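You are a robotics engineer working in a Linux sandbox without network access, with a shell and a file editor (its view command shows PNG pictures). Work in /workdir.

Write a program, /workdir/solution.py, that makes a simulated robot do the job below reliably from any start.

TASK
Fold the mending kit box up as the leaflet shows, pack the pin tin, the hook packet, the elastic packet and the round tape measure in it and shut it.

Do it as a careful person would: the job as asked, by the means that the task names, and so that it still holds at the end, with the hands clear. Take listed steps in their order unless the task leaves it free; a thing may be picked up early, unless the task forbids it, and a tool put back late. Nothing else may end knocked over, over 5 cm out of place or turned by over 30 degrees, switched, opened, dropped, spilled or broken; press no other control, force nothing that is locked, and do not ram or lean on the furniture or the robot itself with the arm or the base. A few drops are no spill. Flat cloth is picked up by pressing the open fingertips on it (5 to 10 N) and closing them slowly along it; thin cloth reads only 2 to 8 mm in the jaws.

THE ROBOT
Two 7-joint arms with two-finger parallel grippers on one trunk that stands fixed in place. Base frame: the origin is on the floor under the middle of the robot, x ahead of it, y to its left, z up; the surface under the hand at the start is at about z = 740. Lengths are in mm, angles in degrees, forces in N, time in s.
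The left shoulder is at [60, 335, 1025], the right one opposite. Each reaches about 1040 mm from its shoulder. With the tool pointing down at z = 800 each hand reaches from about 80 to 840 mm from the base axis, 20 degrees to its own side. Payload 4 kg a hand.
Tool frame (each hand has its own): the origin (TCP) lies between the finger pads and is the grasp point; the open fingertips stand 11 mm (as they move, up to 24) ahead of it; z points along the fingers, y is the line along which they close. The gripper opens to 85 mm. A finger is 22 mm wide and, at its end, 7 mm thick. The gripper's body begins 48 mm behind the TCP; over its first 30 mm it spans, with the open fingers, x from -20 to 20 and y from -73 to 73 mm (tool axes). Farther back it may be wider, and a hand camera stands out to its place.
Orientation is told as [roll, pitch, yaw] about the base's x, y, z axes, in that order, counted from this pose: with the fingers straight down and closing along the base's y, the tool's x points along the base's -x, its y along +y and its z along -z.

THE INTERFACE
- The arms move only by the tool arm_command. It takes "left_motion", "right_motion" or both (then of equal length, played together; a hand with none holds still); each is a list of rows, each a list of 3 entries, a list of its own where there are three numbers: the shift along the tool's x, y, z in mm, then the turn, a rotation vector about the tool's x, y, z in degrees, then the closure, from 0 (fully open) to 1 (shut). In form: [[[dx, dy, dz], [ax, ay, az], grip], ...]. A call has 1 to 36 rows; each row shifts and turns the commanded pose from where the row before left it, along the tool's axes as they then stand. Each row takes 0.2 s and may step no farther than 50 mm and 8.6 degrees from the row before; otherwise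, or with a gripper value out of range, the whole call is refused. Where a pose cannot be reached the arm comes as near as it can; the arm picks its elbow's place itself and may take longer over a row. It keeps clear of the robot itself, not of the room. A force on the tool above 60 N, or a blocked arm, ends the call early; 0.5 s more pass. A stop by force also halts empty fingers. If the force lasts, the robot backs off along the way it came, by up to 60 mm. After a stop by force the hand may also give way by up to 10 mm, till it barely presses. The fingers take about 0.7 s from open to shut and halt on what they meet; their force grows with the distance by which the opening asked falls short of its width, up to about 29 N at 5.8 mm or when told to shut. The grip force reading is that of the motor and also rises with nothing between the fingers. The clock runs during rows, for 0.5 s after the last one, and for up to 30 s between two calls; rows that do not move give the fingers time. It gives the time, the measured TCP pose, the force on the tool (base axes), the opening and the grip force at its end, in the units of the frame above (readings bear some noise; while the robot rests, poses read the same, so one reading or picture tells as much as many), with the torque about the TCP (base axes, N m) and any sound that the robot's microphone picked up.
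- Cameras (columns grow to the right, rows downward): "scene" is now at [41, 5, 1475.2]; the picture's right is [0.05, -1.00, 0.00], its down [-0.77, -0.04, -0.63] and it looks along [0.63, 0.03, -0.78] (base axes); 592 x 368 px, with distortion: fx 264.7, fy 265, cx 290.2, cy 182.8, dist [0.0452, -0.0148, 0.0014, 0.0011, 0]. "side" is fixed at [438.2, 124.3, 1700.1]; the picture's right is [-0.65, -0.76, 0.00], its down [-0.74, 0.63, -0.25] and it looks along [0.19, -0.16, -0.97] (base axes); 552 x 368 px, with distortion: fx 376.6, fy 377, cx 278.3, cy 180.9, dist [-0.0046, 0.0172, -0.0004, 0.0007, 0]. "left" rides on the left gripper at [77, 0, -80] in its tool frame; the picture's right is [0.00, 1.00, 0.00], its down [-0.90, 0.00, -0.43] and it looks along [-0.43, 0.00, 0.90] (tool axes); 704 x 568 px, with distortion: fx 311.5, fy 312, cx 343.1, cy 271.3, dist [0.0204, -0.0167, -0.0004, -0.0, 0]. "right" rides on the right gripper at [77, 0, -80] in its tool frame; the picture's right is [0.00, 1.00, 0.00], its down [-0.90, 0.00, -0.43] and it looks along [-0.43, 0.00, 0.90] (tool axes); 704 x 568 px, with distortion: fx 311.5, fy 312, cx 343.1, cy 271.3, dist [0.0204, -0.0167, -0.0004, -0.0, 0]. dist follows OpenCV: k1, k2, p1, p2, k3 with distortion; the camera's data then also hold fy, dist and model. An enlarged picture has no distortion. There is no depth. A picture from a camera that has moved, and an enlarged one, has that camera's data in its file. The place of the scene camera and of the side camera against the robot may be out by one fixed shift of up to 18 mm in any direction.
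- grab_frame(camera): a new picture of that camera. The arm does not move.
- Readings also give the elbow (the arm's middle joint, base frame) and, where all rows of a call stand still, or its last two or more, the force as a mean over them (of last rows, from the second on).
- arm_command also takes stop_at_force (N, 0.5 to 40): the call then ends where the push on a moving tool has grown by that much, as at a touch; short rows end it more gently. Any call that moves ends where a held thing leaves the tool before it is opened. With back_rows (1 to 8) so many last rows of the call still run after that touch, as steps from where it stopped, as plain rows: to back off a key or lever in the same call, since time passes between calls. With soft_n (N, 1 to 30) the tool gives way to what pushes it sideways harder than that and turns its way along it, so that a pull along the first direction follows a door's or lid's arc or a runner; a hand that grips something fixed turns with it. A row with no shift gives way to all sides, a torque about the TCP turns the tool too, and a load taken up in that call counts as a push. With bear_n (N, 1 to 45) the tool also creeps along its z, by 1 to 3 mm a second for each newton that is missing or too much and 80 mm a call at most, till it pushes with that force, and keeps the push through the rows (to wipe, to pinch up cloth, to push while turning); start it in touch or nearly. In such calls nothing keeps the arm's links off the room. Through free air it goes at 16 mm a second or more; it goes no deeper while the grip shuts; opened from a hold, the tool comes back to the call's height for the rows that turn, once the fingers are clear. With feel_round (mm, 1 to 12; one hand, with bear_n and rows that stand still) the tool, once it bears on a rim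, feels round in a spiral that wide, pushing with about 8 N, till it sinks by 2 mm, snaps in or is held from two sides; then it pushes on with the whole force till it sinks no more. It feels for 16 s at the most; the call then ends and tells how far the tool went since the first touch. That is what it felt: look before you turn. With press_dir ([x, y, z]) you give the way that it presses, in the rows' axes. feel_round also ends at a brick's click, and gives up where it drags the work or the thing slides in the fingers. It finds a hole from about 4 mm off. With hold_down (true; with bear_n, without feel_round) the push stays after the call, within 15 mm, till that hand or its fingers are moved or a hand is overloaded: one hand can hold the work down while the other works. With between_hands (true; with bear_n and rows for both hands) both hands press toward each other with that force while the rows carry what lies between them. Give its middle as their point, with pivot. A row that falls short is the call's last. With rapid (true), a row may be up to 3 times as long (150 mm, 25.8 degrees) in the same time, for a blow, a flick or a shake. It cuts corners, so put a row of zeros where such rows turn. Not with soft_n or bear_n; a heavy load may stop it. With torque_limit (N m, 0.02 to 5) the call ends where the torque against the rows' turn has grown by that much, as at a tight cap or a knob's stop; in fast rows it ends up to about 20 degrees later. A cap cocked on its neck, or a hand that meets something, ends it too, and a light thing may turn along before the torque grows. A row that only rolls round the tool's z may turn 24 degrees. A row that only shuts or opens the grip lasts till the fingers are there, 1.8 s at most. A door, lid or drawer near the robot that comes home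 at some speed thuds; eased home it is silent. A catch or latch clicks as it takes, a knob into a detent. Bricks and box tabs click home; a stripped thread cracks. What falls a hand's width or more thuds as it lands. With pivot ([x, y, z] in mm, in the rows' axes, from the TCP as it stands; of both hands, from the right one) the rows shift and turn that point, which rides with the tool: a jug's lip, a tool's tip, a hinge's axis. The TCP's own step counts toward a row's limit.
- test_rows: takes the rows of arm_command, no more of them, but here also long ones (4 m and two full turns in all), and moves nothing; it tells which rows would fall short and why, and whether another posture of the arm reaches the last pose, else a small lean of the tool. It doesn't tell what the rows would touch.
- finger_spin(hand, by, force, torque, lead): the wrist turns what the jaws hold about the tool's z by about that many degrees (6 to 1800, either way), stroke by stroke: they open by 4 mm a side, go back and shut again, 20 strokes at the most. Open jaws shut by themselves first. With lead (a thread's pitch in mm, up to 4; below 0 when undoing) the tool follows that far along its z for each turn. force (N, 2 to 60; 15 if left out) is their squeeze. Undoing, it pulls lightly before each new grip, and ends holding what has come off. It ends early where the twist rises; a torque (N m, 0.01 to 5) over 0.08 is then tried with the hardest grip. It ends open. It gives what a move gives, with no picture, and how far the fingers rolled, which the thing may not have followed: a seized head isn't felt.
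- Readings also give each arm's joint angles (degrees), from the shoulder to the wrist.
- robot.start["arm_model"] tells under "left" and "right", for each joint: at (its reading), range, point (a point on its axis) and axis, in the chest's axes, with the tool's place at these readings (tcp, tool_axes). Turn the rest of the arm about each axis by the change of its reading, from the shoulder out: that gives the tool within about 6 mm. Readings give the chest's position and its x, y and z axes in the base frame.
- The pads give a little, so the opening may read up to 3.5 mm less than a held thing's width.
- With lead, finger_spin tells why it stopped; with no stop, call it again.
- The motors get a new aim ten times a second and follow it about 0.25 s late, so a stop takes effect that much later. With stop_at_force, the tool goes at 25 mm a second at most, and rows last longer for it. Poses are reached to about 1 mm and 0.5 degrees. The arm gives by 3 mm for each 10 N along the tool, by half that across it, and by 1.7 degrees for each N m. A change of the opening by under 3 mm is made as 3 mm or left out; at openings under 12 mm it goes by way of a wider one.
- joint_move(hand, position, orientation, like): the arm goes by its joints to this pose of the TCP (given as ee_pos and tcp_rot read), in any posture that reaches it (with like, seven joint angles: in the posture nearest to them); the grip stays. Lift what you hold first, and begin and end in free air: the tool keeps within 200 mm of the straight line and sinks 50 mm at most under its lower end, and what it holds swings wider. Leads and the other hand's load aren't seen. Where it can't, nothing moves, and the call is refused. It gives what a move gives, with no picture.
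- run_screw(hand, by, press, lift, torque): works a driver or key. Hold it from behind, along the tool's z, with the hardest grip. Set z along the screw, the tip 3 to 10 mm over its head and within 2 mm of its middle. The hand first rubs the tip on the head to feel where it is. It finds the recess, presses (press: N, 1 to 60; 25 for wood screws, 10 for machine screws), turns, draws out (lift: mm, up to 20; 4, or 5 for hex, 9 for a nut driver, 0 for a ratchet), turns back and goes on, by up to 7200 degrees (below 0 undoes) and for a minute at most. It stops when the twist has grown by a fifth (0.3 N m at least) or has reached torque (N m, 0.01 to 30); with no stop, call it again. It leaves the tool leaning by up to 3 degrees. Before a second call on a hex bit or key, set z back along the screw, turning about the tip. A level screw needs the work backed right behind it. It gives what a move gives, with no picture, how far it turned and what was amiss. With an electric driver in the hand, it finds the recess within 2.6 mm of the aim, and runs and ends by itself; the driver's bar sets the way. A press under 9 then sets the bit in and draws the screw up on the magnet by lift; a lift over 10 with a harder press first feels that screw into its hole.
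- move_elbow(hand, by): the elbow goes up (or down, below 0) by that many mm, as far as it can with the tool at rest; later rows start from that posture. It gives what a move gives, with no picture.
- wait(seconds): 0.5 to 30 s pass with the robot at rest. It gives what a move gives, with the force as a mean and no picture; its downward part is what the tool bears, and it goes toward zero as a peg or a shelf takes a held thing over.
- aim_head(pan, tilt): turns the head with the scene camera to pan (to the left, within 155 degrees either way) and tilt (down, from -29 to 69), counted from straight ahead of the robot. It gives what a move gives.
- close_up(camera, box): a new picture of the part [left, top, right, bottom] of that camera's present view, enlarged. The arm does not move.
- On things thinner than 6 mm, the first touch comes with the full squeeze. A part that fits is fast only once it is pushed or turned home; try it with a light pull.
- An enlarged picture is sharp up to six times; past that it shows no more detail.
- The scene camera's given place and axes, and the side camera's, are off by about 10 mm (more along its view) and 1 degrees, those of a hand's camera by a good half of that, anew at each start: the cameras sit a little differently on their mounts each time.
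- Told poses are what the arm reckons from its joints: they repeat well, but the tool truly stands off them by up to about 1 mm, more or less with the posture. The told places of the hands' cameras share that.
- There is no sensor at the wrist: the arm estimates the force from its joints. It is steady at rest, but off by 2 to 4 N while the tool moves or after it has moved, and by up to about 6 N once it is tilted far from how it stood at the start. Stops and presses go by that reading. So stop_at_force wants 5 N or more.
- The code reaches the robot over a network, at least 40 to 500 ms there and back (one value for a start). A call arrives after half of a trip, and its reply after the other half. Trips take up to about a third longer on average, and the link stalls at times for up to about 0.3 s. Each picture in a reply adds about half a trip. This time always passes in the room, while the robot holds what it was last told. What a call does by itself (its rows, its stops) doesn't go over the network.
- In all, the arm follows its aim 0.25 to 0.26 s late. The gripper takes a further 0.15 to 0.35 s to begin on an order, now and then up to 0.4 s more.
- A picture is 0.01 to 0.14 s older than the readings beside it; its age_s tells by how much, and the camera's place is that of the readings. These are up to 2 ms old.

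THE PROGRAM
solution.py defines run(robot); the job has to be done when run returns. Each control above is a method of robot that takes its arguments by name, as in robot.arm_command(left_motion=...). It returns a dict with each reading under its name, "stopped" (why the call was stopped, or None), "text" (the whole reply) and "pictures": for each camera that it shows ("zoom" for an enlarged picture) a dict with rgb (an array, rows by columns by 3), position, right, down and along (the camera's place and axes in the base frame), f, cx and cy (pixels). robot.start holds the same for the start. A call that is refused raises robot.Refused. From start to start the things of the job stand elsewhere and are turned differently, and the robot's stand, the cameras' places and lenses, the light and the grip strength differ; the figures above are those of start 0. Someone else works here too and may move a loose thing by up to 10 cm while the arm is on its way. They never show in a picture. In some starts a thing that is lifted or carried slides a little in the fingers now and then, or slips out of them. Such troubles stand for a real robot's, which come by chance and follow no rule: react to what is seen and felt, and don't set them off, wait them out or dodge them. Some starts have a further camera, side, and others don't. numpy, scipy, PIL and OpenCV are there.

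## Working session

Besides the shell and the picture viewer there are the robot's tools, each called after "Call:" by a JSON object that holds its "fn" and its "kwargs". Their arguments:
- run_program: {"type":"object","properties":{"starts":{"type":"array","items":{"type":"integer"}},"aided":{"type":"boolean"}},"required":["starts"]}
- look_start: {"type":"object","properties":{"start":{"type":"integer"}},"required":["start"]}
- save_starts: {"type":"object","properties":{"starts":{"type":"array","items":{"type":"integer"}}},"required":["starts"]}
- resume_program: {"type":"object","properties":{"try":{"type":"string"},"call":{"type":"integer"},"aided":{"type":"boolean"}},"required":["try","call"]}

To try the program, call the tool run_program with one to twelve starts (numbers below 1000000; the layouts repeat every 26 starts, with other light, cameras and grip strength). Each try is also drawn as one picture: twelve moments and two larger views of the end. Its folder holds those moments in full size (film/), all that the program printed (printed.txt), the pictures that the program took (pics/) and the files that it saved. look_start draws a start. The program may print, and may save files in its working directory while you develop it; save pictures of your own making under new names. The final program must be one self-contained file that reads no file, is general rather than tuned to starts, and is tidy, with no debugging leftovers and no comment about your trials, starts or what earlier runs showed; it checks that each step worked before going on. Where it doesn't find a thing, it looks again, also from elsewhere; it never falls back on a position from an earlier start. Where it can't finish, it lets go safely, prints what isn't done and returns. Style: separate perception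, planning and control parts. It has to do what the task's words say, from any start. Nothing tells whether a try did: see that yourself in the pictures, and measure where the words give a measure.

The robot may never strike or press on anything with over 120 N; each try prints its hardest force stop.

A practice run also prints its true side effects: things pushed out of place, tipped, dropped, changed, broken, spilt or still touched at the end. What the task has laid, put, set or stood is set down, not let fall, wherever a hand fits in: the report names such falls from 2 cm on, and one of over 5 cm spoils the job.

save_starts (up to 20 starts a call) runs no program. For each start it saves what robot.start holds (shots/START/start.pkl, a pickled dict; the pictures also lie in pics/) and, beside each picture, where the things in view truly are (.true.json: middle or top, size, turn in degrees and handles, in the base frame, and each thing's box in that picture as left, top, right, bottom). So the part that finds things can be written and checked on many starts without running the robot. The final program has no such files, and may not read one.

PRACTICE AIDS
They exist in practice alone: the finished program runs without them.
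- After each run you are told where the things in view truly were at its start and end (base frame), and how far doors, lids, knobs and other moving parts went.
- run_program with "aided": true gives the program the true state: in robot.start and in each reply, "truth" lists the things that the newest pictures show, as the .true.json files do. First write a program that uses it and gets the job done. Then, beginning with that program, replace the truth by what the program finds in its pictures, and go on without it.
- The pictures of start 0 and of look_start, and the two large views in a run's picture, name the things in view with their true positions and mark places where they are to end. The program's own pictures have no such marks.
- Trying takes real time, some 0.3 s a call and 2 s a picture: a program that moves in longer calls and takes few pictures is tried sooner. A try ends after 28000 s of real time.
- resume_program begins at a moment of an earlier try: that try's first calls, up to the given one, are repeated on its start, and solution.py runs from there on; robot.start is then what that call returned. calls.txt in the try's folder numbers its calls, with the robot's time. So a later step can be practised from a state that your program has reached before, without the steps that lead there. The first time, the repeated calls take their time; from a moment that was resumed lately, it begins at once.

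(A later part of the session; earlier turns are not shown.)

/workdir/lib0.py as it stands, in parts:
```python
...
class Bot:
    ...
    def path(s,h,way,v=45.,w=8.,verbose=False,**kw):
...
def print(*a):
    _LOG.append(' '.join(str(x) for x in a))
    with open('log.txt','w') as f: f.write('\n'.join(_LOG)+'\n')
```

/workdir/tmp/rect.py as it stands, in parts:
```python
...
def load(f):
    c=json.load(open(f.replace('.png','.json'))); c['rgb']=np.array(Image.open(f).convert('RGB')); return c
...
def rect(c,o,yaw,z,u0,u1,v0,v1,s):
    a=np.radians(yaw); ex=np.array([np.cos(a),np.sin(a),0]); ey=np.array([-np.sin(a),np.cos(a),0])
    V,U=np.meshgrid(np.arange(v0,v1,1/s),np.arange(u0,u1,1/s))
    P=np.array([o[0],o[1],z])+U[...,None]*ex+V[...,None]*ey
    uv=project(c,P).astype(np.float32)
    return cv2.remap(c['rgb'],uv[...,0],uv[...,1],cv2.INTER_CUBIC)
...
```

```bash
cd /workdir && cat exp.py | head -80; echo ------; cat tmp/exp024.py; echo -----; cat tmp/exp031.py; echo; cat tmp/rect.py tmp/mont.py; cat kin.py
```

```text
def run(robot):
    arms = Arms(robot); f = true_frame(show_truth(arms, ('side', 'scene'))); k = Folder(arms, f)
    L, F = f.lid_hand, f.front_hand
    arms.follow({F: [arms.shifted(F, -f.axes[:, 1] * 40 + UP * 20)]}, step=8)
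    arms.follow({L: [arms.shifted(L, UP * 3 + f.axes[:, 1] * 2, OPEN)]}, step=8)
    arms.follow({L: [arms.shifted(L, UP * 20 + f.axes[:, 1] * 8), arms.shifted(L, UP * 150 + f.axes[:, 1] * 100)]}, step=15)
    show_truth(arms, ('scene', 'side'))
    arms.wait(15)
    show_truth(arms, ('scene', 'side'))
    R = tool(-180, -20)
    arms.move({F: [k.at((0, -110, 130), R, 0), k.at((0, -50, 110), R, 0)]}, free=True)
    arms.move({F: [k.at((0, -50, 80), R, 0), k.at((0, -50, 40), R, 0)]}, step=5)
    show_truth(arms, ('scene', 'side'))
    arms.wait(5)
    arms.move({F: [k.at((0, -50, 60), R, 0)]}, step=6)
    arms.move({F: [k.at((0, -200, 200), R, 0)]}, step=30)
    for _ in range(3):
        show_truth(arms, ('scene', 'side'))
        arms.wait(25)
    show_truth(arms, ('scene', 'side'))
    snap(arms, f, centre=(0, 0, 50), half=150)
------
SLOTS = {'pin tin': (-34, 35, 90, 48), 'hook packet': (-37, -30, 180, 38), 'elastic packet': (37, -30, 180, 36), 'round tape measure': (34, 35, 90, 50)}
def run(robot):
    arms = Arms(robot); th0 = get_truth(arms, ('side', 'scene')); f = true_frame(th0); k = Folder(arms, f)
    L, F = f.lid_hand, f.front_hand
    k.hold(F, 0, 165, tool(-90, -40))
    for s in (-1, 1):
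        k.frame = true_frame(show_truth(arms))
        k.fold_flat_flap(L, (82 * s, 213), (s, 0), 41, tool(90, 35), 155)
    k.frame = true_frame(show_truth(arms))
    arms.move({L: [k.at((60, 330, 130), tool(180), OPEN)]}, free=True)
    k.fold_flat_flap(L, (0, 268.6), (0, 1), 40, tool(180), 177)
    arms.move({L: [k.at((0, 340, 130), tool(90, 60), 0)]}, free=True)
    arms.brace(F, 40, vec(0, 0, 0))
    arms.let_up(F, 100)
    arms.move({F: [k.at((0, -70, 120), tool(-180), 34)]}, free=True)
    k.frame = true_frame(show_truth(arms))
    k.grip_front(F)
    p0, R0, w = arms.shifted(F, 0)
    pivot = k.frame.point((0, -78, 0)); axis = k.frame.axes[:, 0] * k.frame.side
    def tilted(a):
        Q = turn(axis, a); return pivot + Q @ (p0 - pivot) + UP * a * 0.1, Q @ R0, w
    arms.move({F: [tilted(a) for a in (4, 8, 12, 15)]})
    R = tool(90, 60)
    arms.move({L: [k.at((0, 320, 12), R, 0), k.at((0, 250, 12), R, 0)]}, step=20, free=True)
    arms.move({F: [tilted(a) for a in (12, 8, 4, 0)]})
    def pose(b, l, r=240): return k.touching('lid', (0, r), {'back': b, 'lid': l}, tool(90, np.interp(b + l, [30, 100, 180], [60, 40, 30])))
    arms.move({L: [pose(b, b * .15) for b in np.r_[10:91:5]]}, step=15)
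    arms.wait(3)
    show_truth(arms, ('scene',))
    arms.move({L: [pose(b, b * .15) for b in np.r_[85:34:-10]]}, step=20)
    show_truth(arms, ('scene',))
    k.let_go(F)
    park = {'left': (vec(500, 380, 1020), tool(90), OPEN), 'right': (vec(500, -330, 1020), tool(-90), OPEN)}
    arms.move({h: [arms.shifted(h, UP * 120), park[h]] for h in HANDS}, free=True)
    th = get_truth(arms, ('scene', 'side', 'left', 'right')); k.frame = f = true_frame(th)
    for name, (u, v, yaw, width) in SLOTS.items():
        t = th[name]; c = vec(*t['centre']); h = 'left' if c[1] > 0 else 'right'; sg = 1 if h == 'left' else -1
        y0 = sg * 90 if 'packet' not in name else sg * 120 + wrap(t['yaw'] - sg * 120, 180)
        z = 744 + tip_length(width); wide = min(OPEN, width + 26)
        arms.move({h: [(vec(c[0], c[1], 900), tool(y0), wide)]}, free=True)
        arms.move({h: [(vec(c[0], c[1], z), tool(y0), wide)]}, step=25)
        arms.move({h: [arms.shifted(h, 0, width - 4)]}, still=3)
        R = tool(f.yaw + sg * yaw); p = f.point((u, v, z - 740 + 3))
        arms.move({h: [arms.shifted(h, UP * 130)]})
        if h == L: arms.move({h: [(vec(c[0], c[1], 1010), R, width - 4), (vec(p[0], p[1], 1010), R, width - 4)]})
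        arms.move({h: [(p + UP * 130, R, width - 4)]}, free=True)
        arms.move({h: [(p + UP * 15, R, width - 4)]}, step=25)
        arms.move({h: [(p - UP * 0.5, R, width - 4)]}, step=6)
        arms.move({h: [arms.shifted(h, 0, width + 8)]}, still=2)
        arms.move({h: [arms.shifted(h, UP * 240), park[h]]}, free=True)
    k.frame = true_frame(show_truth(arms, ('scene', 'side')))
    snap(arms, f, centre=(0, 50, 60), half=230)
    RF = tool(-90, -40)
    def stop(gap, up=0): return k.tcp(fingertip_against(vec(0, -78 - gap, 42 + up), vec(0, -1, 0), RF), RF, 0)
    arms.move({F: [stop(25, 80), stop(25), stop(0.5)]}, step=25, free=True)
    p, R, _ = pose(40, 5)
    arms.move({L: [(p + f.axes[:, 1] * 60 + UP * 120, R, 0), (p + f.axes[:, 1] * 60, R, 0), (p, R, 0)]}, free=True)
    arms.move({L: [pose(b, b * .15) for b in np.r_[45:91:5]] + [pose(90, l) for l in np.r_[20:61:5]]}, step=15)
    show_truth(arms, ('scene', 'side'))
    snap(arms, f, centre=(0, 0, 50), half=150)
    for l in (72, 80, 90, 93, 96):
        arms.move({L: [pose(90, l)]}, step=4)
        show_truth(arms, ('scene', 'side'))
    arms.wait(6)
    snap(arms, f, centre=(0, 0, 50), half=150)
    arms.move({L: [arms.shifted(L, UP * 90)]}, step=5)
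    show_truth(arms, ('scene', 'side'))
    arms.wait(10)
    show_truth(arms, ('scene', 'side'))
    snap(arms, f, centre=(0, 0, 50), half=150)
-----
def run(robot):
    arms = Arms(robot); f = Frame(573, 4, -6, 1, 740.); k = Folder(arms, f)
    L, F = f.lid_hand, f.front_hand
    k.set_level(F)
    arms.move({F: [k.at((0, -150, 160), tool(-180, -40), 0)]}, free=True)
    k.frame = true_frame(show_truth(arms, ('side', 'scene')))
    k.shut()
    show_truth(arms, ('scene', 'side'))
    arms.wait(25)
    show_truth(arms, ('scene', 'side'))
    snap(arms, f, centre=(0, 0, 50), half=150)

import json,numpy as np,cv2,sys
from PIL import Image
def load(f):
    c=json.load(open(f.replace('.png','.json'))); c['rgb']=np.array(Image.open(f).convert('RGB')); return c
def project(c,P):
    d=P-np.array(c['position']); x=d@np.array(c['right']); y=d@np.array(c['down']); z=d@np.array(c['along'])
    x=x/z;y=y/z
    if 'dist' in c:
        k1,k2,p1,p2,k3=c['dist']; r2=x*x+y*y; k=1+k1*r2+k2*r2*r2+k3*r2**3
        x,y=x*k+2*p1*x*y+p2*(r2+2*x*x), y*k+p1*(r2+2*y*y)+2*p2*x*y
    return np.stack([c['f']*x+c['cx'],c.get('fy',c['f'])*y+c['cy']],-1)
def rect(c,o,yaw,z,u0,u1,v0,v1,s):
    a=np.radians(yaw); ex=np.array([np.cos(a),np.sin(a),0]); ey=np.array([-np.sin(a),np.cos(a),0])
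    V,U=np.meshgrid(np.arange(v0,v1,1/s),np.arange(u0,u1,1/s))
    P=np.array([o[0],o[1],z])+U[...,None]*ex+V[...,None]*ey
    uv=project(c,P).astype(np.float32)
    return cv2.remap(c['rgb'],uv[...,0],uv[...,1],cv2.INTER_CUBIC)
if __name__=='__main__':
    s=3
    A=rect(load('runs/004_start5/pics/009_zoom.png'),[637,-14],-5,743,-150,150,-200,320,s)
    B=rect(load('runs/004_start5/pics/010_zoom.png'),[637,-14],-5,743,-150,150,-200,320,s)
    A[:,250*s:]=B[:,250*s:]
    for v in range(-200,320,20):
        cv2.line(A,((v+200)*s,0),((v+200)*s,10),(255,255,0)); cv2.putText(A,str(v),((v+200)*s-10,24),0,.4,(255,255,0))
    for u in range(-140,150,20):
        cv2.line(A,(0,(u+150)*s),(10,(u+150)*s),(255,255,0)); cv2.putText(A,str(u),(12,(u+150)*s+4),0,.4,(255,255,0))
    Image.fromarray(A).save('tmp/a.png')
    W=Image.new('RGB',(1184,746)); W.paste(Image.open('runs/004_start5/pics/012_zoom.png').resize((1184,746),Image.LANCZOS)); W.save('tmp/b.png')
def unproject(c,uv,z):
    K=np.array([[c['f'],0,c['cx']],[0,c.get('fy',c['f']),c['cy']],[0,0,1.]])
    n=cv2.undistortPoints(np.array(uv,float).reshape(-1,1,2),K,np.array(c.get('dist',[0]*5),float)).reshape(-1,2)
    d=n[:,:1]*np.array(c['right'])+n[:,1:]*np.array(c['down'])+np.array(c['along']); p=np.array(c['position'])
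    return p+d*((z-p[2])/d[:,2:])
import sys
from PIL import Image, ImageDraw
# usage: mont.py out cols width files...
out,cols,w=sys.argv[1],int(sys.argv[2]),int(sys.argv[3]); fs=sys.argv[4:]
ims=[Image.open(f).convert('RGB') for f in fs]
ims=[i.resize((w,int(i.height*w/i.width)),Image.LANCZOS) for i in ims]
h=max(i.height for i in ims); rows=(len(ims)+cols-1)//cols
W=Image.new('RGB',(w*cols,h*rows))
for k,(i,f) in enumerate(zip(ims,fs)):
    ImageDraw.Draw(i).text((3,3),f.split('/')[-1][:-4],fill=(255,255,0)); W.paste(i,((k%cols)*w,(k//cols)*h))
W.save(out)
"""Offline arm model for choosing poses."""
import numpy as np, pickle
from scipy.spatial.transform import Rotation as Rot
M=pickle.load(open('/workdir/shots/0/start.pkl','rb'))['arm_model']
CH=np.array([0,0,1024.8])
def fk(h,q):
    m=M[h]; R=np.eye(3); t=np.zeros(3); pts=[]; axs=[]
    for a,p,q0,qi in zip(m['axis'],m['point'],m['at'],q):
        a=np.array(a); a=a/np.linalg.norm(a); p=np.array(p)
        pts.append(R@p+t+CH); axs.append(R@a)
        Q=Rot.from_rotvec(a*np.radians(qi-q0)).as_matrix()
        t=t+R@(p-Q@p); R=R@Q
    return R@np.array(m['tcp'])+t+CH, R@np.array(m['tool_axes']).T, np.array(pts), np.array(axs)
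def ik(h,p,R,q=None,it=60):
    q=np.array(M[h]['at'] if q is None else q,float); lim=np.array(M[h]['range'])
    for i in range(it):
        pp,RR,pts,axs=fk(h,q)
        e=np.r_[(p-pp)/300,Rot.from_matrix(R@RR.T).as_rotvec()]
        if np.abs(e).max()<2e-4 and i>3: break
        e=e*min(1,0.3/(np.linalg.norm(e)+1e-9))
        J=np.vstack([np.cross(axs,pp-pts).T/300,axs.T])
        Jp=J.T@np.linalg.inv(J@J.T+1e-3*np.eye(6))
        g=np.zeros(7); g[:3]=np.cross(axs[:3],pts[3]-pts[:3])[:,2]/400*0.05*(i<it//2)
        q=np.clip(q+np.degrees(Jp@e+(np.eye(7)-Jp@J)@g),lim[:,0],lim[:,1])
    pp,RR,pts,axs=fk(h,q)
    return q,np.linalg.norm(p-pp),np.degrees(np.linalg.norm(Rot.from_matrix(R@RR.T).as_rotvec())),pts
if __name__=='__main__':
    p,R,pts,_=fk('left',[29.1,87.2,17.1,1.1,-23.5,108.5,-18.6]); print(p,pts,np.linalg.norm(pts[5]-pts[1]))
```

View /workdir/start0/pics/000_scene.png

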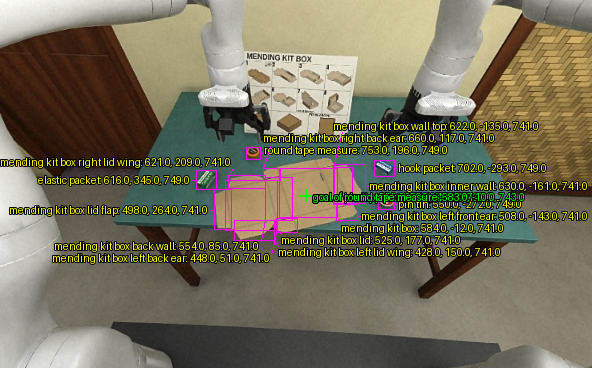

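View /workdir/start0/pics/000_left.png

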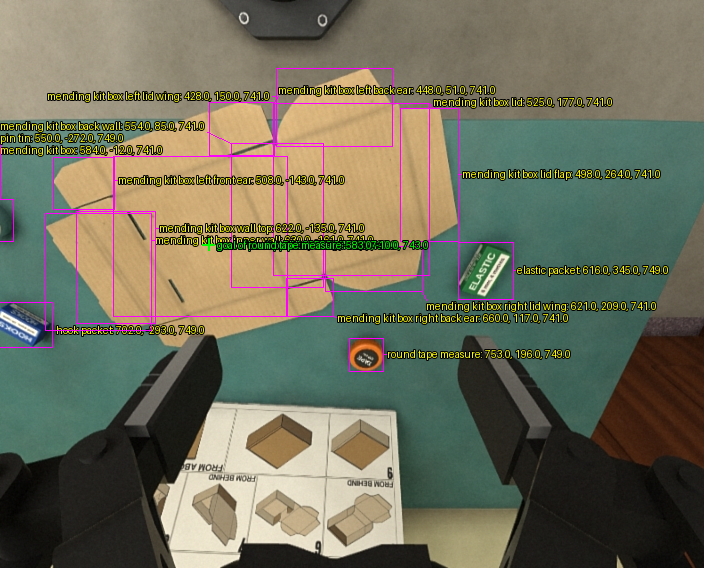

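```bash
cd /workdir && python3 - <<'E'
import json,glob,pickle
for s in range(20):
    th={}
    for f in glob.glob(f'shots/{s}/pics/*.true.json'):
        for t in json.load(open(f))['things']: th[t['name']]=t
    st=pickle.load(open(f'shots/{s}/start.pkl','rb'))
    b=th.get('mending kit box')
    print(s,list(st['pictures']),'box',b and (b['centre'][:2],b['yaw']),[(n[:4],t['centre'][:2],t.get('yaw')) for n,t in th.items() if 'mending' not in n])
print(json.dumps(th['hook packet']), json.dumps(th['mending kit box']))
print([k for k in st])
print({k:(v if k!='rgb' else v.shape) for k,v in st['pictures']['left'].items()})
E
```

```text
0 ['scene', 'right', 'left', 'side'] box ([584.0, -12.0], 17.0) [('pin ', [550.0, -272.0], 139.0), ('hook', [702.0, -293.0], -131.0), ('elas', [616.0, 345.0], 161.0), ('roun', [753.0, 196.0], -124.0)]
1 ['scene', 'right', 'left', 'side'] box ([617.0, -52.0], -21.0) [('pin ', [711.0, -424.0], 163.0), ('hook', [617.0, -340.0], -67.0), ('elas', [664.0, 423.0], 170.0), ('roun', [516.0, 314.0], 159.0)]
2 ['scene', 'right', 'left', 'side'] box ([486.0, 184.0], -168.0) [('pin ', [477.0, -202.0], 44.0), ('hook', [391.0, -173.0], 32.0), ('elas', [479.0, 552.0], -17.0), ('roun', [509.0, 468.0], -111.0)]
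3 ['scene', 'right', 'left', 'side'] box ([538.0, -55.0], -16.0) [('pin ', [467.0, -328.0], -101.0), ('hook', [446.0, -484.0], -32.0), ('elas', [411.0, 231.0], 18.0), ('roun', [447.0, 329.0], 24.0)]
4 ['scene', 'right', 'left', 'side'] box ([566.0, 155.0], -180.0) [('pin ', [696.0, -175.0], -166.0), ('hook', [717.0, -265.0], 105.0), ('elas', [620.0, 424.0], 35.0), ('roun', [584.0, 538.0], 101.0)]
5 ['scene', 'right', 'left', 'side'] box ([637.0, -14.0], -5.0) [('pin ', [602.0, -258.0], -34.0), ('hook', [667.0, -460.0], -80.0), ('elas', [668.0, 456.0], 99.0), ('roun', [865.0, 251.0], -25.0)]
6 ['scene', 'right', 'left', 'side'] box ([631.0, -171.0], -4.0) [('pin ', [506.0, -395.0], -82.0), ('hook', [601.0, -462.0], 117.0), ('elas', [451.0, 77.0], 169.0), ('roun', [575.0, 248.0], 78.0)]
7 ['scene', 'right', 'left', 'side'] box ([589.0, 69.0], -142.0) [('pin ', [776.0, -447.0], -173.0), ('hook', [852.0, -282.0], 168.0), ('elas', [501.0, 393.0], 150.0), ('roun', [785.0, 262.0], 60.0)]
8 ['scene', 'right', 'left', 'side'] box ([623.0, -4.0], 154.0) [('pin ', [685.0, -283.0], -125.0), ('hook', [574.0, -396.0], -52.0), ('elas', [690.0, 319.0], 54.0), ('roun', [763.0, 433.0], 93.0)]
9 ['scene', 'right', 'left', 'side'] box ([635.0, -80.0], 8.0) [('pin ', [566.0, -427.0], 24.0), ('hook', [663.0, -427.0], 63.0), ('elas', [637.0, 421.0], 148.0), ('roun', [868.0, 250.0], 24.0)]
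10 ['scene', 'right', 'left', 'side'] box ([544.0, -30.0], 20.0) [('pin ', [542.0, -299.0], -5.0), ('hook', [445.0, -334.0], 146.0), ('elas', [742.0, 497.0], 140.0), ('roun', [629.0, 323.0], -171.0)]
11 ['scene', 'right', 'left', 'side'] box ([573.0, -63.0], 31.0) [('pin ', [522.0, -297.0], 115.0), ('hook', [733.0, -288.0], 138.0), ('elas', [473.0, 438.0], -67.0), ('roun', [656.0, 226.0], -57.0)]
12 ['scene', 'right', 'left', 'side'] box ([604.0, 60.0], 10.0) [('pin ', [401.0, -24.0], 120.0), ('hook', [705.0, -347.0], -35.0), ('elas', [386.0, 276.0], 62.0), ('roun', [415.0, 483.0], 124.0)]
13 ['scene', 'right', 'left', 'side'] box ([617.0, -32.0], -6.0) [('pin ', [652.0, -316.0], 123.0), ('hook', [566.0, -393.0], 125.0), ('elas', [663.0, 450.0], -4.0), ('roun', [564.0, 334.0], -19.0)]
14 ['scene', 'right', 'left', 'side'] box ([621.0, 58.0], 166.0) [('pin ', [609.0, -307.0], 61.0), ('hook', [735.0, -240.0], 128.0), ('elas', [791.0, 282.0], -34.0), ('roun', [644.0, 375.0], -56.0)]
15 ['scene', 'right', 'left', 'side'] box ([627.0, -116.0], 9.0) [('pin ', [834.0, -135.0], -23.0), ('hook', [616.0, -407.0], 77.0), ('elas', [601.0, 437.0], -30.0), ('roun', [631.0, 306.0], -162.0)]
16 ['scene', 'right', 'left', 'side'] box ([602.0, -92.0], 11.0) [('pin ', [425.0, -279.0], 60.0), ('hook', [559.0, -412.0], -43.0), ('elas', [561.0, 340.0], 126.0), ('roun', [434.0, 266.0], 175.0)]
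17 ['scene', 'right', 'left', 'side'] box ([646.0, 76.0], -12.0) [('pin ', [569.0, -191.0], -22.0), ('hook', [672.0, -341.0], 31.0), ('elas', [766.0, 426.0], -121.0), ('roun', [856.0, 333.0], -48.0)]
18 ['scene', 'right', 'left', 'side'] box ([604.0, 21.0], 34.0) [('pin ', [554.0, -251.0], -57.0), ('hook', [737.0, -201.0], -72.0), ('elas', [629.0, 371.0], 154.0), ('roun', [525.0, 374.0], 179.0)]
19 ['scene', 'right', 'left', 'side'] box ([567.0, 6.0], -4.0) [('pin ', [607.0, -267.0], -136.0), ('hook', [570.0, -367.0], -100.0), ('elas', [680.0, 417.0], -139.0), ('roun', [546.0, 451.0], 98.0)]
{"name": "hook packet", "centre": [570.0, -367.0, 749.0], "size": [56.0, 38.0, 18.0], "yaw": -100.0, "tilt": 0, "foot_top_z": [740.0, 758.0]} {"name": "mending kit box", "centre": [567.0, 6.0, 741.0], "size": [173.0, 153.0, 3.0], "yaw": -4.0, "tilt": 0, "foot_top_z": [740.0, 743.0], "box": [94, 174, 239, 309]}
['stopped', 'text', 'time', 'left_ee_pos', 'left_tcp_rot', 'left_ft_force', 'left_wrist_torque', 'left_gripper_width', 'left_gripper_force', 'left_joint angles', 'left_elbow', 'right_ee_pos', 'right_tcp_rot', 'right_ft_force', 'right_wrist_torque', 'right_gripper_width', 'right_gripper_force', 'right_joint angles', 'right_elbow', 'chest position', 'chest axes', 'head pan, tilt', 'pictures', 'arm_model']
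{'position': array([ 415. ,  231. , 1119.9]), 'right': array([ 1.1e-03,  1.0e+00, -4.0e-04]), 'down': array([ 9.025e-01, -8.000e-04,  4.305e-01]), 'along': array([ 4.305e-01, -9.000e-04, -9.025e-01]), 'f': 311.5, 'cx': 343.1, 'cy': 271.3, 'fy': 312.0, 'dist': array([ 0.0204, -0.0167, -0.0004, -0.    ,  0.    ]), 'model': 'radial', 'age_s': 0.031, 'rgb': (568, 704, 3)}
```

```bash
cd /workdir && python3 tmp/mont.py tmp/a.png 4 440 $(for s in 0 1 2 3 4 5 6 7 8 9 10 11 12 13 14 15 16 17 18 19; do echo shots/$s/pics/000_scene.png; done); ls shots/0/pics
```

```text
000_left.json
000_left.png
000_left.true.json
000_right.json
000_right.png
000_right.true.json
000_scene.json
000_scene.png
000_scene.true.json
000_side.json
000_side.png
000_side.true.json
```

View /workdir/tmp/a.png

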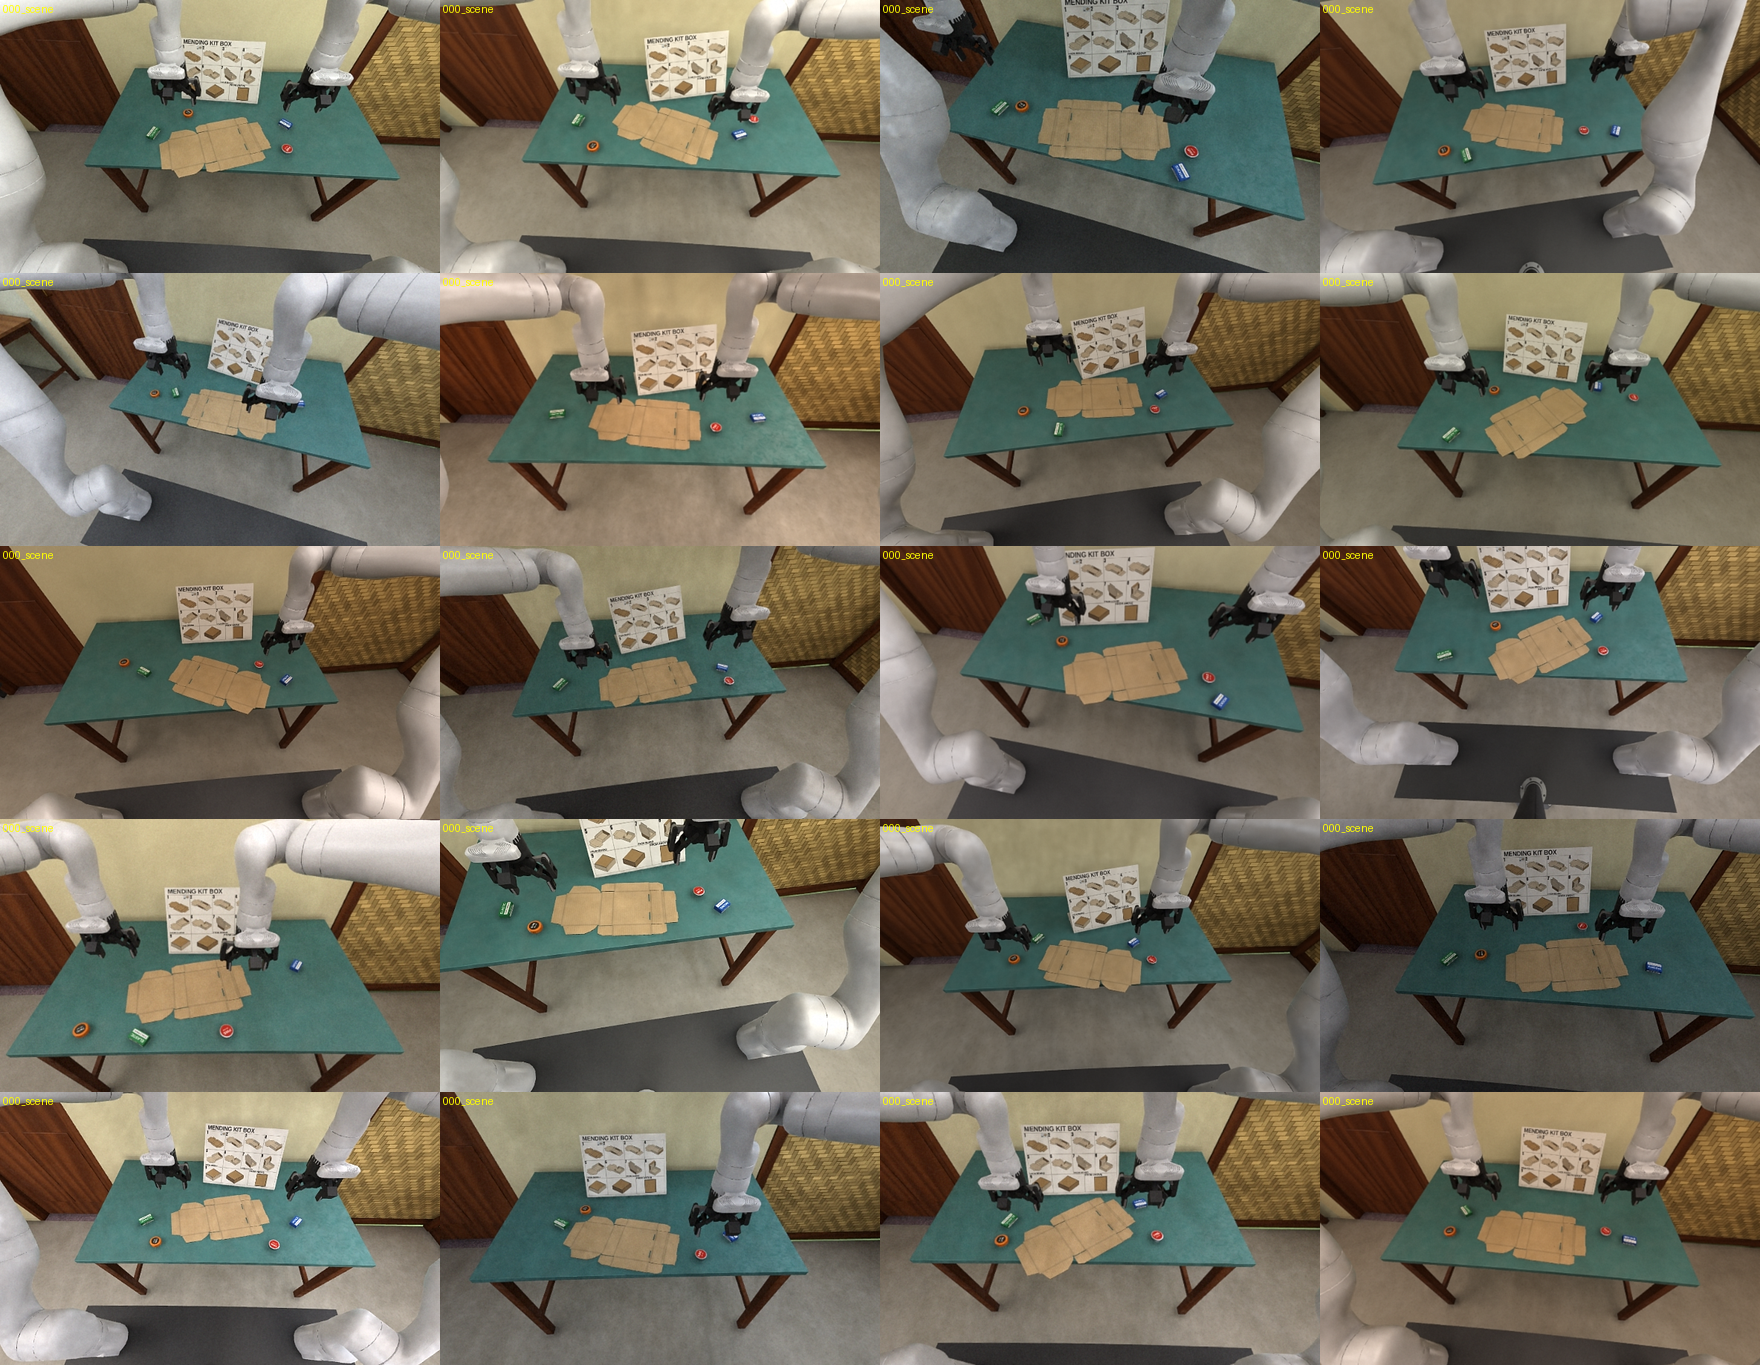

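```bash
cd /workdir && for r in runs/02* runs/03*; do echo $r $(ls $r/pics | grep -c zoom.png); done; python3 tmp/mont.py tmp/a.png 3 592 $(ls runs/022*/pics/*zoom.png | head -4) $(ls runs/027*/pics/*zoom.png | head -2) $(ls runs/024*/pics/*zoom.png | head -1) $(ls runs/031*/pics/*zoom.png | head -2); cat tmp/reach.py
```

```text
runs/020_start19 3
runs/021_start19 2
runs/022_start19 0
runs/023_start19 4
runs/024_start19 0
runs/025_start19 4
runs/026_start19 2
runs/027_start19 4
runs/028_start19 0
runs/029_start19 3
runs/030_start19 3
runs/031_start19 2
runs/032_start19 1
import sys; sys.path.insert(0,'/workdir')
import numpy as np, kin
src=''.join(open(f'/workdir/src/{n}').read() for n in ('10_base.py','20_model.py','50_arms.py','60_fold.py'))
exec(src)
def show_truth(*a,**k): pass
def snap(*a,**k): pass
class Mock:
    def __init__(s): s.rec=[]; s.pos={};s.rot={};s.width={}; s.tag=''
    def move(s,ways,**k):
        for h,w in ways.items():
            for p,R,x in w: s.rec.append((s.tag,h,p,R)); s.pos[h],s.rot[h],s.width[h]=p,R,x
    def shifted(s,h,by,width=None): return s.pos[h]+by,s.rot[h],s.width[h] if width is None else width
    def force(s,h):
        class A:
            def __matmul__(a,b): return 10
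        return A()
    def press(s,h,n,side=0): s.rec.append((s.tag,h,s.pos[h]-UP*30,s.rot[h]))
    def make_good(s,*a): pass
    def wait(s,*a): pass
    def let_up(s,*a): pass
a=Mock(); f=Frame(0,0,0,1,0); k=Folder(a,f); L,F='left','right'
def T(t): a.tag=t
T('hold');k.hold(L,0,60,tool(90,40))
for s in(-1,1): T(f'side{s}');k.fold_flat_flap(F,(86.5*s,12),(s,0),48.5,tool(-90,-40),160)
for s in(-1,1): T(f'fear{s}');k.fold_ear(F,'front',s,153)
T('hold2');k.hold(L,0,30,tool(90,40))
T('raise');k.raise_front(F);T('curl');k.curl_inner(F);T('lock');k.lock_front(F)
for s in(-1,1): T(f'bear{s}');k.fold_ear(L,'back',s,150)
T('back');k.raise_back();T('lay');k.lay_lid_back(F)
for s in(-1,1): T(f'wing{s}');k.fold_flat_flap(L,(82*s,213),(s,0),41,tool(90,35),158)
T('flap');k.fold_flat_flap(L,(0,268.6),(0,1),40,tool(180),97)
T('level');k.set_level(F);T('shut');k.shut()
SH={'left':vec(60,335,1025),'right':vec(60,-335,1025)}
def check(x,y,yaw):
    fr=Frame(x,y,yaw,1,740); w={}
    for t,h,p,R in a.rec:
        P,Q=fr.pose(p,R); W=P-Q[:,2]*309.5; d=np.linalg.norm(W-SH[h]); w.setdefault(t,[]).append(d)
    return w
if __name__=='__main__':
    w=check(545,-30,0); print({t:(int(min(v)),int(max(v))) for t,v in w.items()})
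    for yaw in (-15,0,15):
        print('yaw',yaw)
        for x in (500,520,540,560,580):
            print(x,*['%4d:%3d %-6s'%(y,*max((max(v),t) for t,v in check(x,y,yaw).items())) for y in (-150,-100,-60,-20,20,60)])
    fr=Frame(545,-40,0,1,740); q={'left':None,'right':None}; q['left']=[-10,25,-10,85,0,70,90]; q['right']=[10,25,10,85,0,70,-90]
    out={}
    for t,h,p,R in a.rec:
        P,Q=fr.pose(p,R); q[h],e,er,pts=kin.ik(h,P,Q,q[h],it=25)
        out.setdefault((t,h),[]).append(np.r_[q[h],e,er,pts[5][0],pts[3][2]])
    for key,v in out.items():
        v=np.array(v); print(key,'q4',v[:,3].min().round(),v[:,3].max().round(),'q6',v[:,5].min().round(),v[:,5].max().round(),'q7',v[:,6].min().round(),v[:,6].max().round(),'err',v[:,7].max().round(),v[:,8].max().round(),'wrist x',v[:,9].max().round())ls: cannot access 'runs/028_start19/pics': No such file or directory
ls: cannot access 'runs/022*/pics/*zoom.png': No such file or directory
ls: cannot access 'runs/024*/pics/*zoom.png': No such file or directory
```

View /workdir/tmp/a.png

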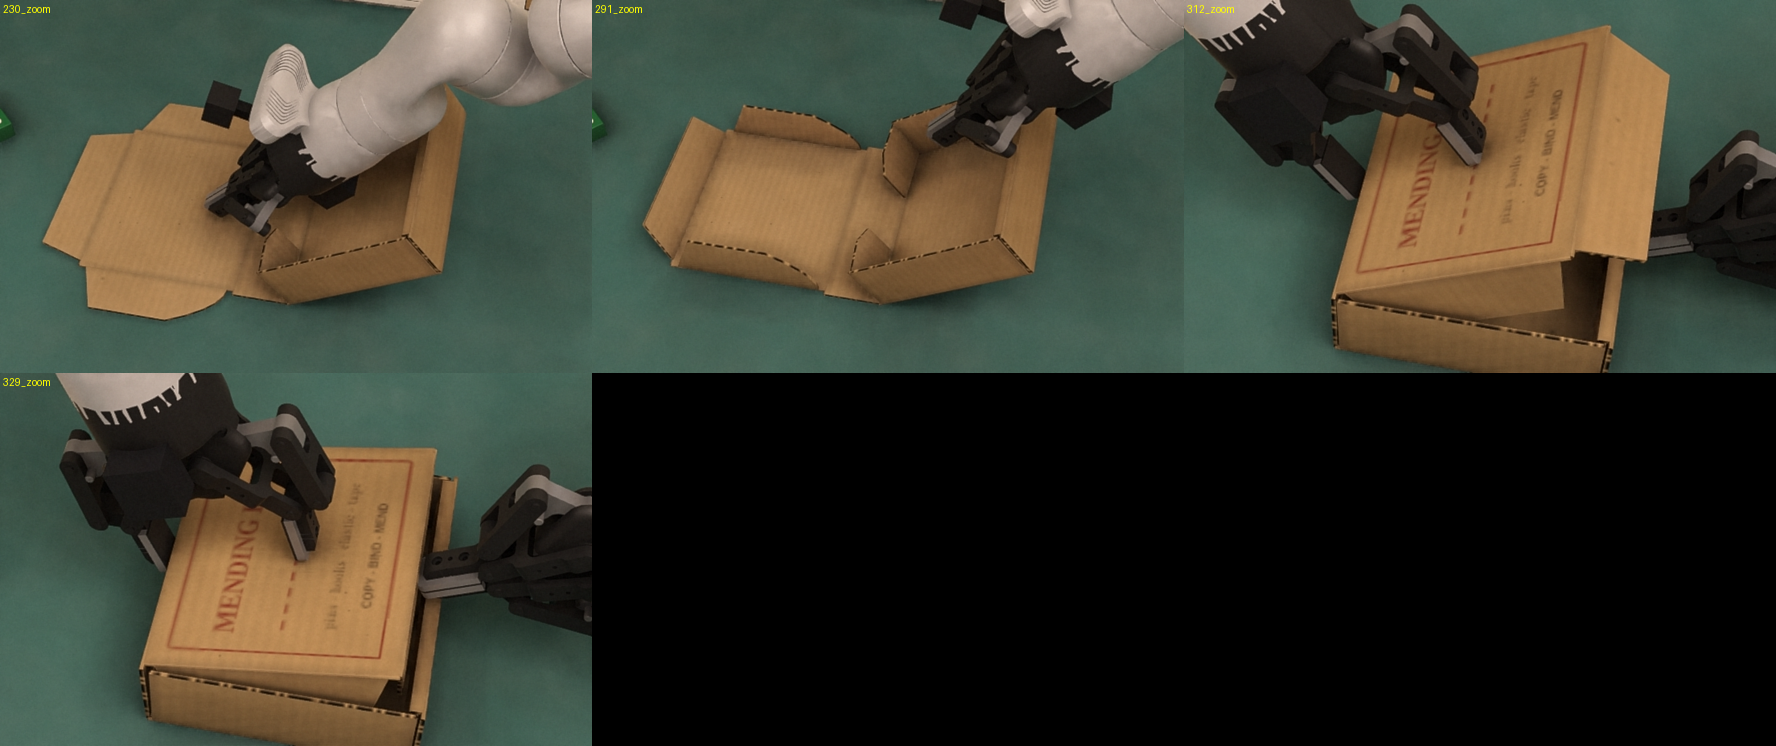

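```bash
cd /workdir && cat > tmp/edge.py <<'E'
import sys; sys.path.insert(0,'tmp')
import numpy as np, cv2, pickle, json
from rect import *
ims=[]
for s in range(20):
    st=pickle.load(open(f'shots/{s}/start.pkl','rb')); c=st['pictures']['scene']
    A=rect(c,[0,0],0,740,200,1200,-900,900,0.25).astype(float)
    m=((A[...,1]-A[...,0])/(A.sum(-1)+20)>0.07).astype(np.uint8)
    m=cv2.morphologyEx(m,cv2.MORPH_OPEN,np.ones((3,3)))
    pts=np.argwhere(m)[:,::-1].astype(np.float32)
    hull=cv2.convexHull(pts)[:,0]; P=np.c_[hull[:,1]*4+200,hull[:,0]*4-900]
    best=None
    for a,b in zip(P,np.roll(P,-1,0)):
        d=b-a; L=np.linalg.norm(d)
        if abs(d[0])<0.5*abs(d[1]) and (a[0]+b[0])/2<650 and (best is None or L>best[0]): best=(L,a,d)
    L,a,d=best; x0=a[0]-a[1]*d[0]/d[1]
    th={}
    for t in json.load(open(f'shots/{s}/pics/000_scene.true.json'))['things']: th[t['name']]=t
    print(s,'edge x0',round(x0+14),'yaw',round(-np.degrees(np.arctan(d[0]/d[1])),1),'len',round(L), 'head',st['head pan, tilt'], 'q7',st['left_joint angles'][6],st['right_joint angles'][6], np.round(st['left_ee_pos']),np.round(st['right_ee_pos']), st['chest position'])
    ims.append(A[::-1,::-1].astype(np.uint8))
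Image.fromarray(np.vstack([np.hstack(ims[i:i+4]) for i in range(0,20,4)])).save('tmp/a.png')
E
python3 tmp/edge.py; python3 tmp/reach.py | head -20
```

```text
0 edge x0 462 yaw -0.0 len 892 head [2.9, 50.8] q7 144.9 141.3 [ 519.  162. 1040.] [ 495. -224. 1051.] [-0.0, 0.0, 1024.8]
1 edge x0 464 yaw 0.5 len 496 head [3.4, 51.5] q7 153.8 141.4 [ 498.  218. 1039.] [ 505. -201.  976.] [0.1, 0.1, 1024.7]
2 edge x0 338 yaw -0.0 len 668 head [15.0, 58.7] q7 -137.4 135.3 [481. 537. 991.] [ 374.  -35. 1056.] [-0.0, 0.1, 1024.7]
3 edge x0 360 yaw -0.3 len 780 head [-8.3, 57.4] q7 144.2 -151.2 [ 440.  134. 1068.] [ 519. -363. 1024.] [0.1, 0.0, 1024.9]
4 edge x0 466 yaw -0.8 len 600 head [14.3, 51.4] q7 148.8 134.9 [ 456.  296. 1062.] [ 373.  -47. 1053.] [-0.1, -0.0, 1024.9]
5 edge x0 451 yaw -0.3 len 896 head [1.0, 47.4] q7 148.0 143.6 [ 516.  170. 1001.] [ 511. -186. 1027.] [0.0, -0.0, 1024.8]
6 edge x0 384 yaw 0.3 len 772 head [-6.6, 55.0] q7 143.4 151.4 [ 542.   42. 1064.] [ 521. -349.  986.] [0.0, 0.2, 1024.8]
7 edge x0 431 yaw -1.0 len 440 head [2.5, 49.9] q7 146.4 144.4 [ 482.  249. 1033.] [ 511. -184. 1050.] [0.0, -0.1, 1024.6]
8 edge x0 458 yaw -0.0 len 728 head [-4.8, 51.9] q7 -134.1 147.9 [ 398.  660. 1004.] [ 533. -281.  988.] [0.2, 0.0, 1024.7]
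9 edge x0 510 yaw -0.0 len 772 head [-5.9, 51.2] q7 145.3 138.6 [512. 184. 995.] [ 475. -264. 1078.] [-0.0, -0.0, 1024.7]
10 edge x0 412 yaw 0.8 len 584 head [11.6, 58.3] q7 145.7 147.3 [ 488.  239. 1017.] [ 488. -238. 1029.] [-0.1, 0.1, 1024.7]
11 edge x0 403 yaw 0.7 len 704 head [3.1, 64.3] q7 161.4 142.3 [ 487.  241. 1075.] [ 508. -196. 1022.] [-0.1, -0.1, 1024.8]
12 edge x0 312 yaw 1.2 len 564 head [0.8, 47.1] q7 151.6 140.1 [ 520.  304. 1021.] [ 454.  -73. 1034.] [-0.0, 0.0, 1024.7]
13 edge x0 470 yaw -0.0 len 576 head [-8.7, 61.3] q7 150.1 144.9 [497. 220. 997.] [ 501. -210. 1041.] [0.0, -0.1, 1024.7]
14 edge x0 480 yaw -0.4 len 568 head [-2.7, 50.5] q7 145.4 146.1 [ 481.  255. 1012.] [ 500. -212. 1055.] [0.0, 0.0, 1024.8]
15 edge x0 445 yaw -0.5 len 460 head [3.9, 50.0] q7 144.8 141.9 [ 518.  164. 1032.] [ 512. -184. 1015.] [-0.1, 0.1, 1024.9]
16 edge x0 352 yaw -0.4 len 620 head [0.6, 55.6] q7 141.4 136.2 [ 522.  150. 1013.] [ 451. -303. 1036.] [-0.2, 0.1, 1024.8]
17 edge x0 519 yaw 0.3 len 864 head [-1.5, 45.9] q7 -131.5 142.4 [ 288.  593. 1052.] [ 431. -161. 1053.] [-0.0, 0.1, 1025.0]
18 edge x0 466 yaw -0.0 len 1260 head [0.8, 51.5] q7 144.7 139.2 [494. 224. 979.] [ 441. -127. 1058.] [-0.1, -0.1, 1024.8]
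19 edge x0 394 yaw -0.6 len 404 head [4.3, 52.3] q7 158.9 146.0 [ 492.  230. 1040.] [ 501. -211. 1053.] [-0.0, -0.2, 1024.9]
{'hold': (495, 499), 'side-1': (334, 497), 'side1': (497, 668), 'fear-1': (424, 513), 'fear1': (574, 640), 'hold2': (501, 506), 'raise': (486, 519), 'curl': (486, 528), 'lock': (485, 550), 'bear-1': (454, 543), 'bear1': (599, 660), 'back': (492, 576), 'lay': (516, 551), 'wing-1': (317, 551), 'wing1': (551, 653), 'flap': (487, 551), 'level': (515, 578), 'shut': (488, 554)}
yaw -15
500 -150:719 wing1  -100:710 wing1   -60:706 wing1   -20:703 wing1    20:703 wing1    60:718 back  
520 -150:739 wing1  -100:730 wing1   -60:726 wing1   -20:723 wing1    20:723 wing1    60:735 back  
540 -150:758 wing1  -100:750 wing1   -60:745 wing1   -20:743 wing1    20:743 wing1    60:752 back  
560 -150:778 wing1  -100:770 wing1   -60:765 wing1   -20:763 wing1    20:763 wing1    60:769 back  
580 -150:798 wing1  -100:790 wing1   -60:785 wing1   -20:783 wing1    20:783 wing1    60:787 back  
yaw 0
500 -150:679 bear1  -100:652 bear1   -60:633 bear1   -20:626 side1    20:635 side1    60:647 side1 
520 -150:694 bear1  -100:669 bear1   -60:650 bear1   -20:645 side1    20:654 side1    60:666 side1 
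540 -150:711 bear1  -100:686 bear1   -60:668 bear1   -20:665 side1    20:674 side1    60:685 side1 
560 -150:728 bear1  -100:703 bear1   -60:686 bear1   -20:684 side1    20:693 side1    60:704 side1 
580 -150:745 bear1  -100:721 bear1   -60:704 bear1   -20:704 side1    20:713 side1    60:723 side1 
yaw 15
500 -150:661 bear1  -100:662 side1   -60:669 side1   -20:679 side1    20:690 side1    60:704 side1 
520 -150:676 side1  -100:682 side1   -60:689 side1   -20:698 side1    20:709 side1    60:723 side1 
540 -150:696 side1  -100:702 side1   -60:708 side1   -20:717 side1    20:728 side1    60:741 side1 
560 -150:716 side1  -100:721 side1   -60:728 side1   -20:737 side1    20:748 side1    60:760 side1 
580 -150:736 side1  -100:741 side1   -60:748 side1   -20:756 side1    20:767 side1    60:779 side1 
('hold', 'left') q4 95.0 96.0 q6 24.0 35.0 q7 101.0 112.0 err 0.0 0.0 wrist x 545.0
```

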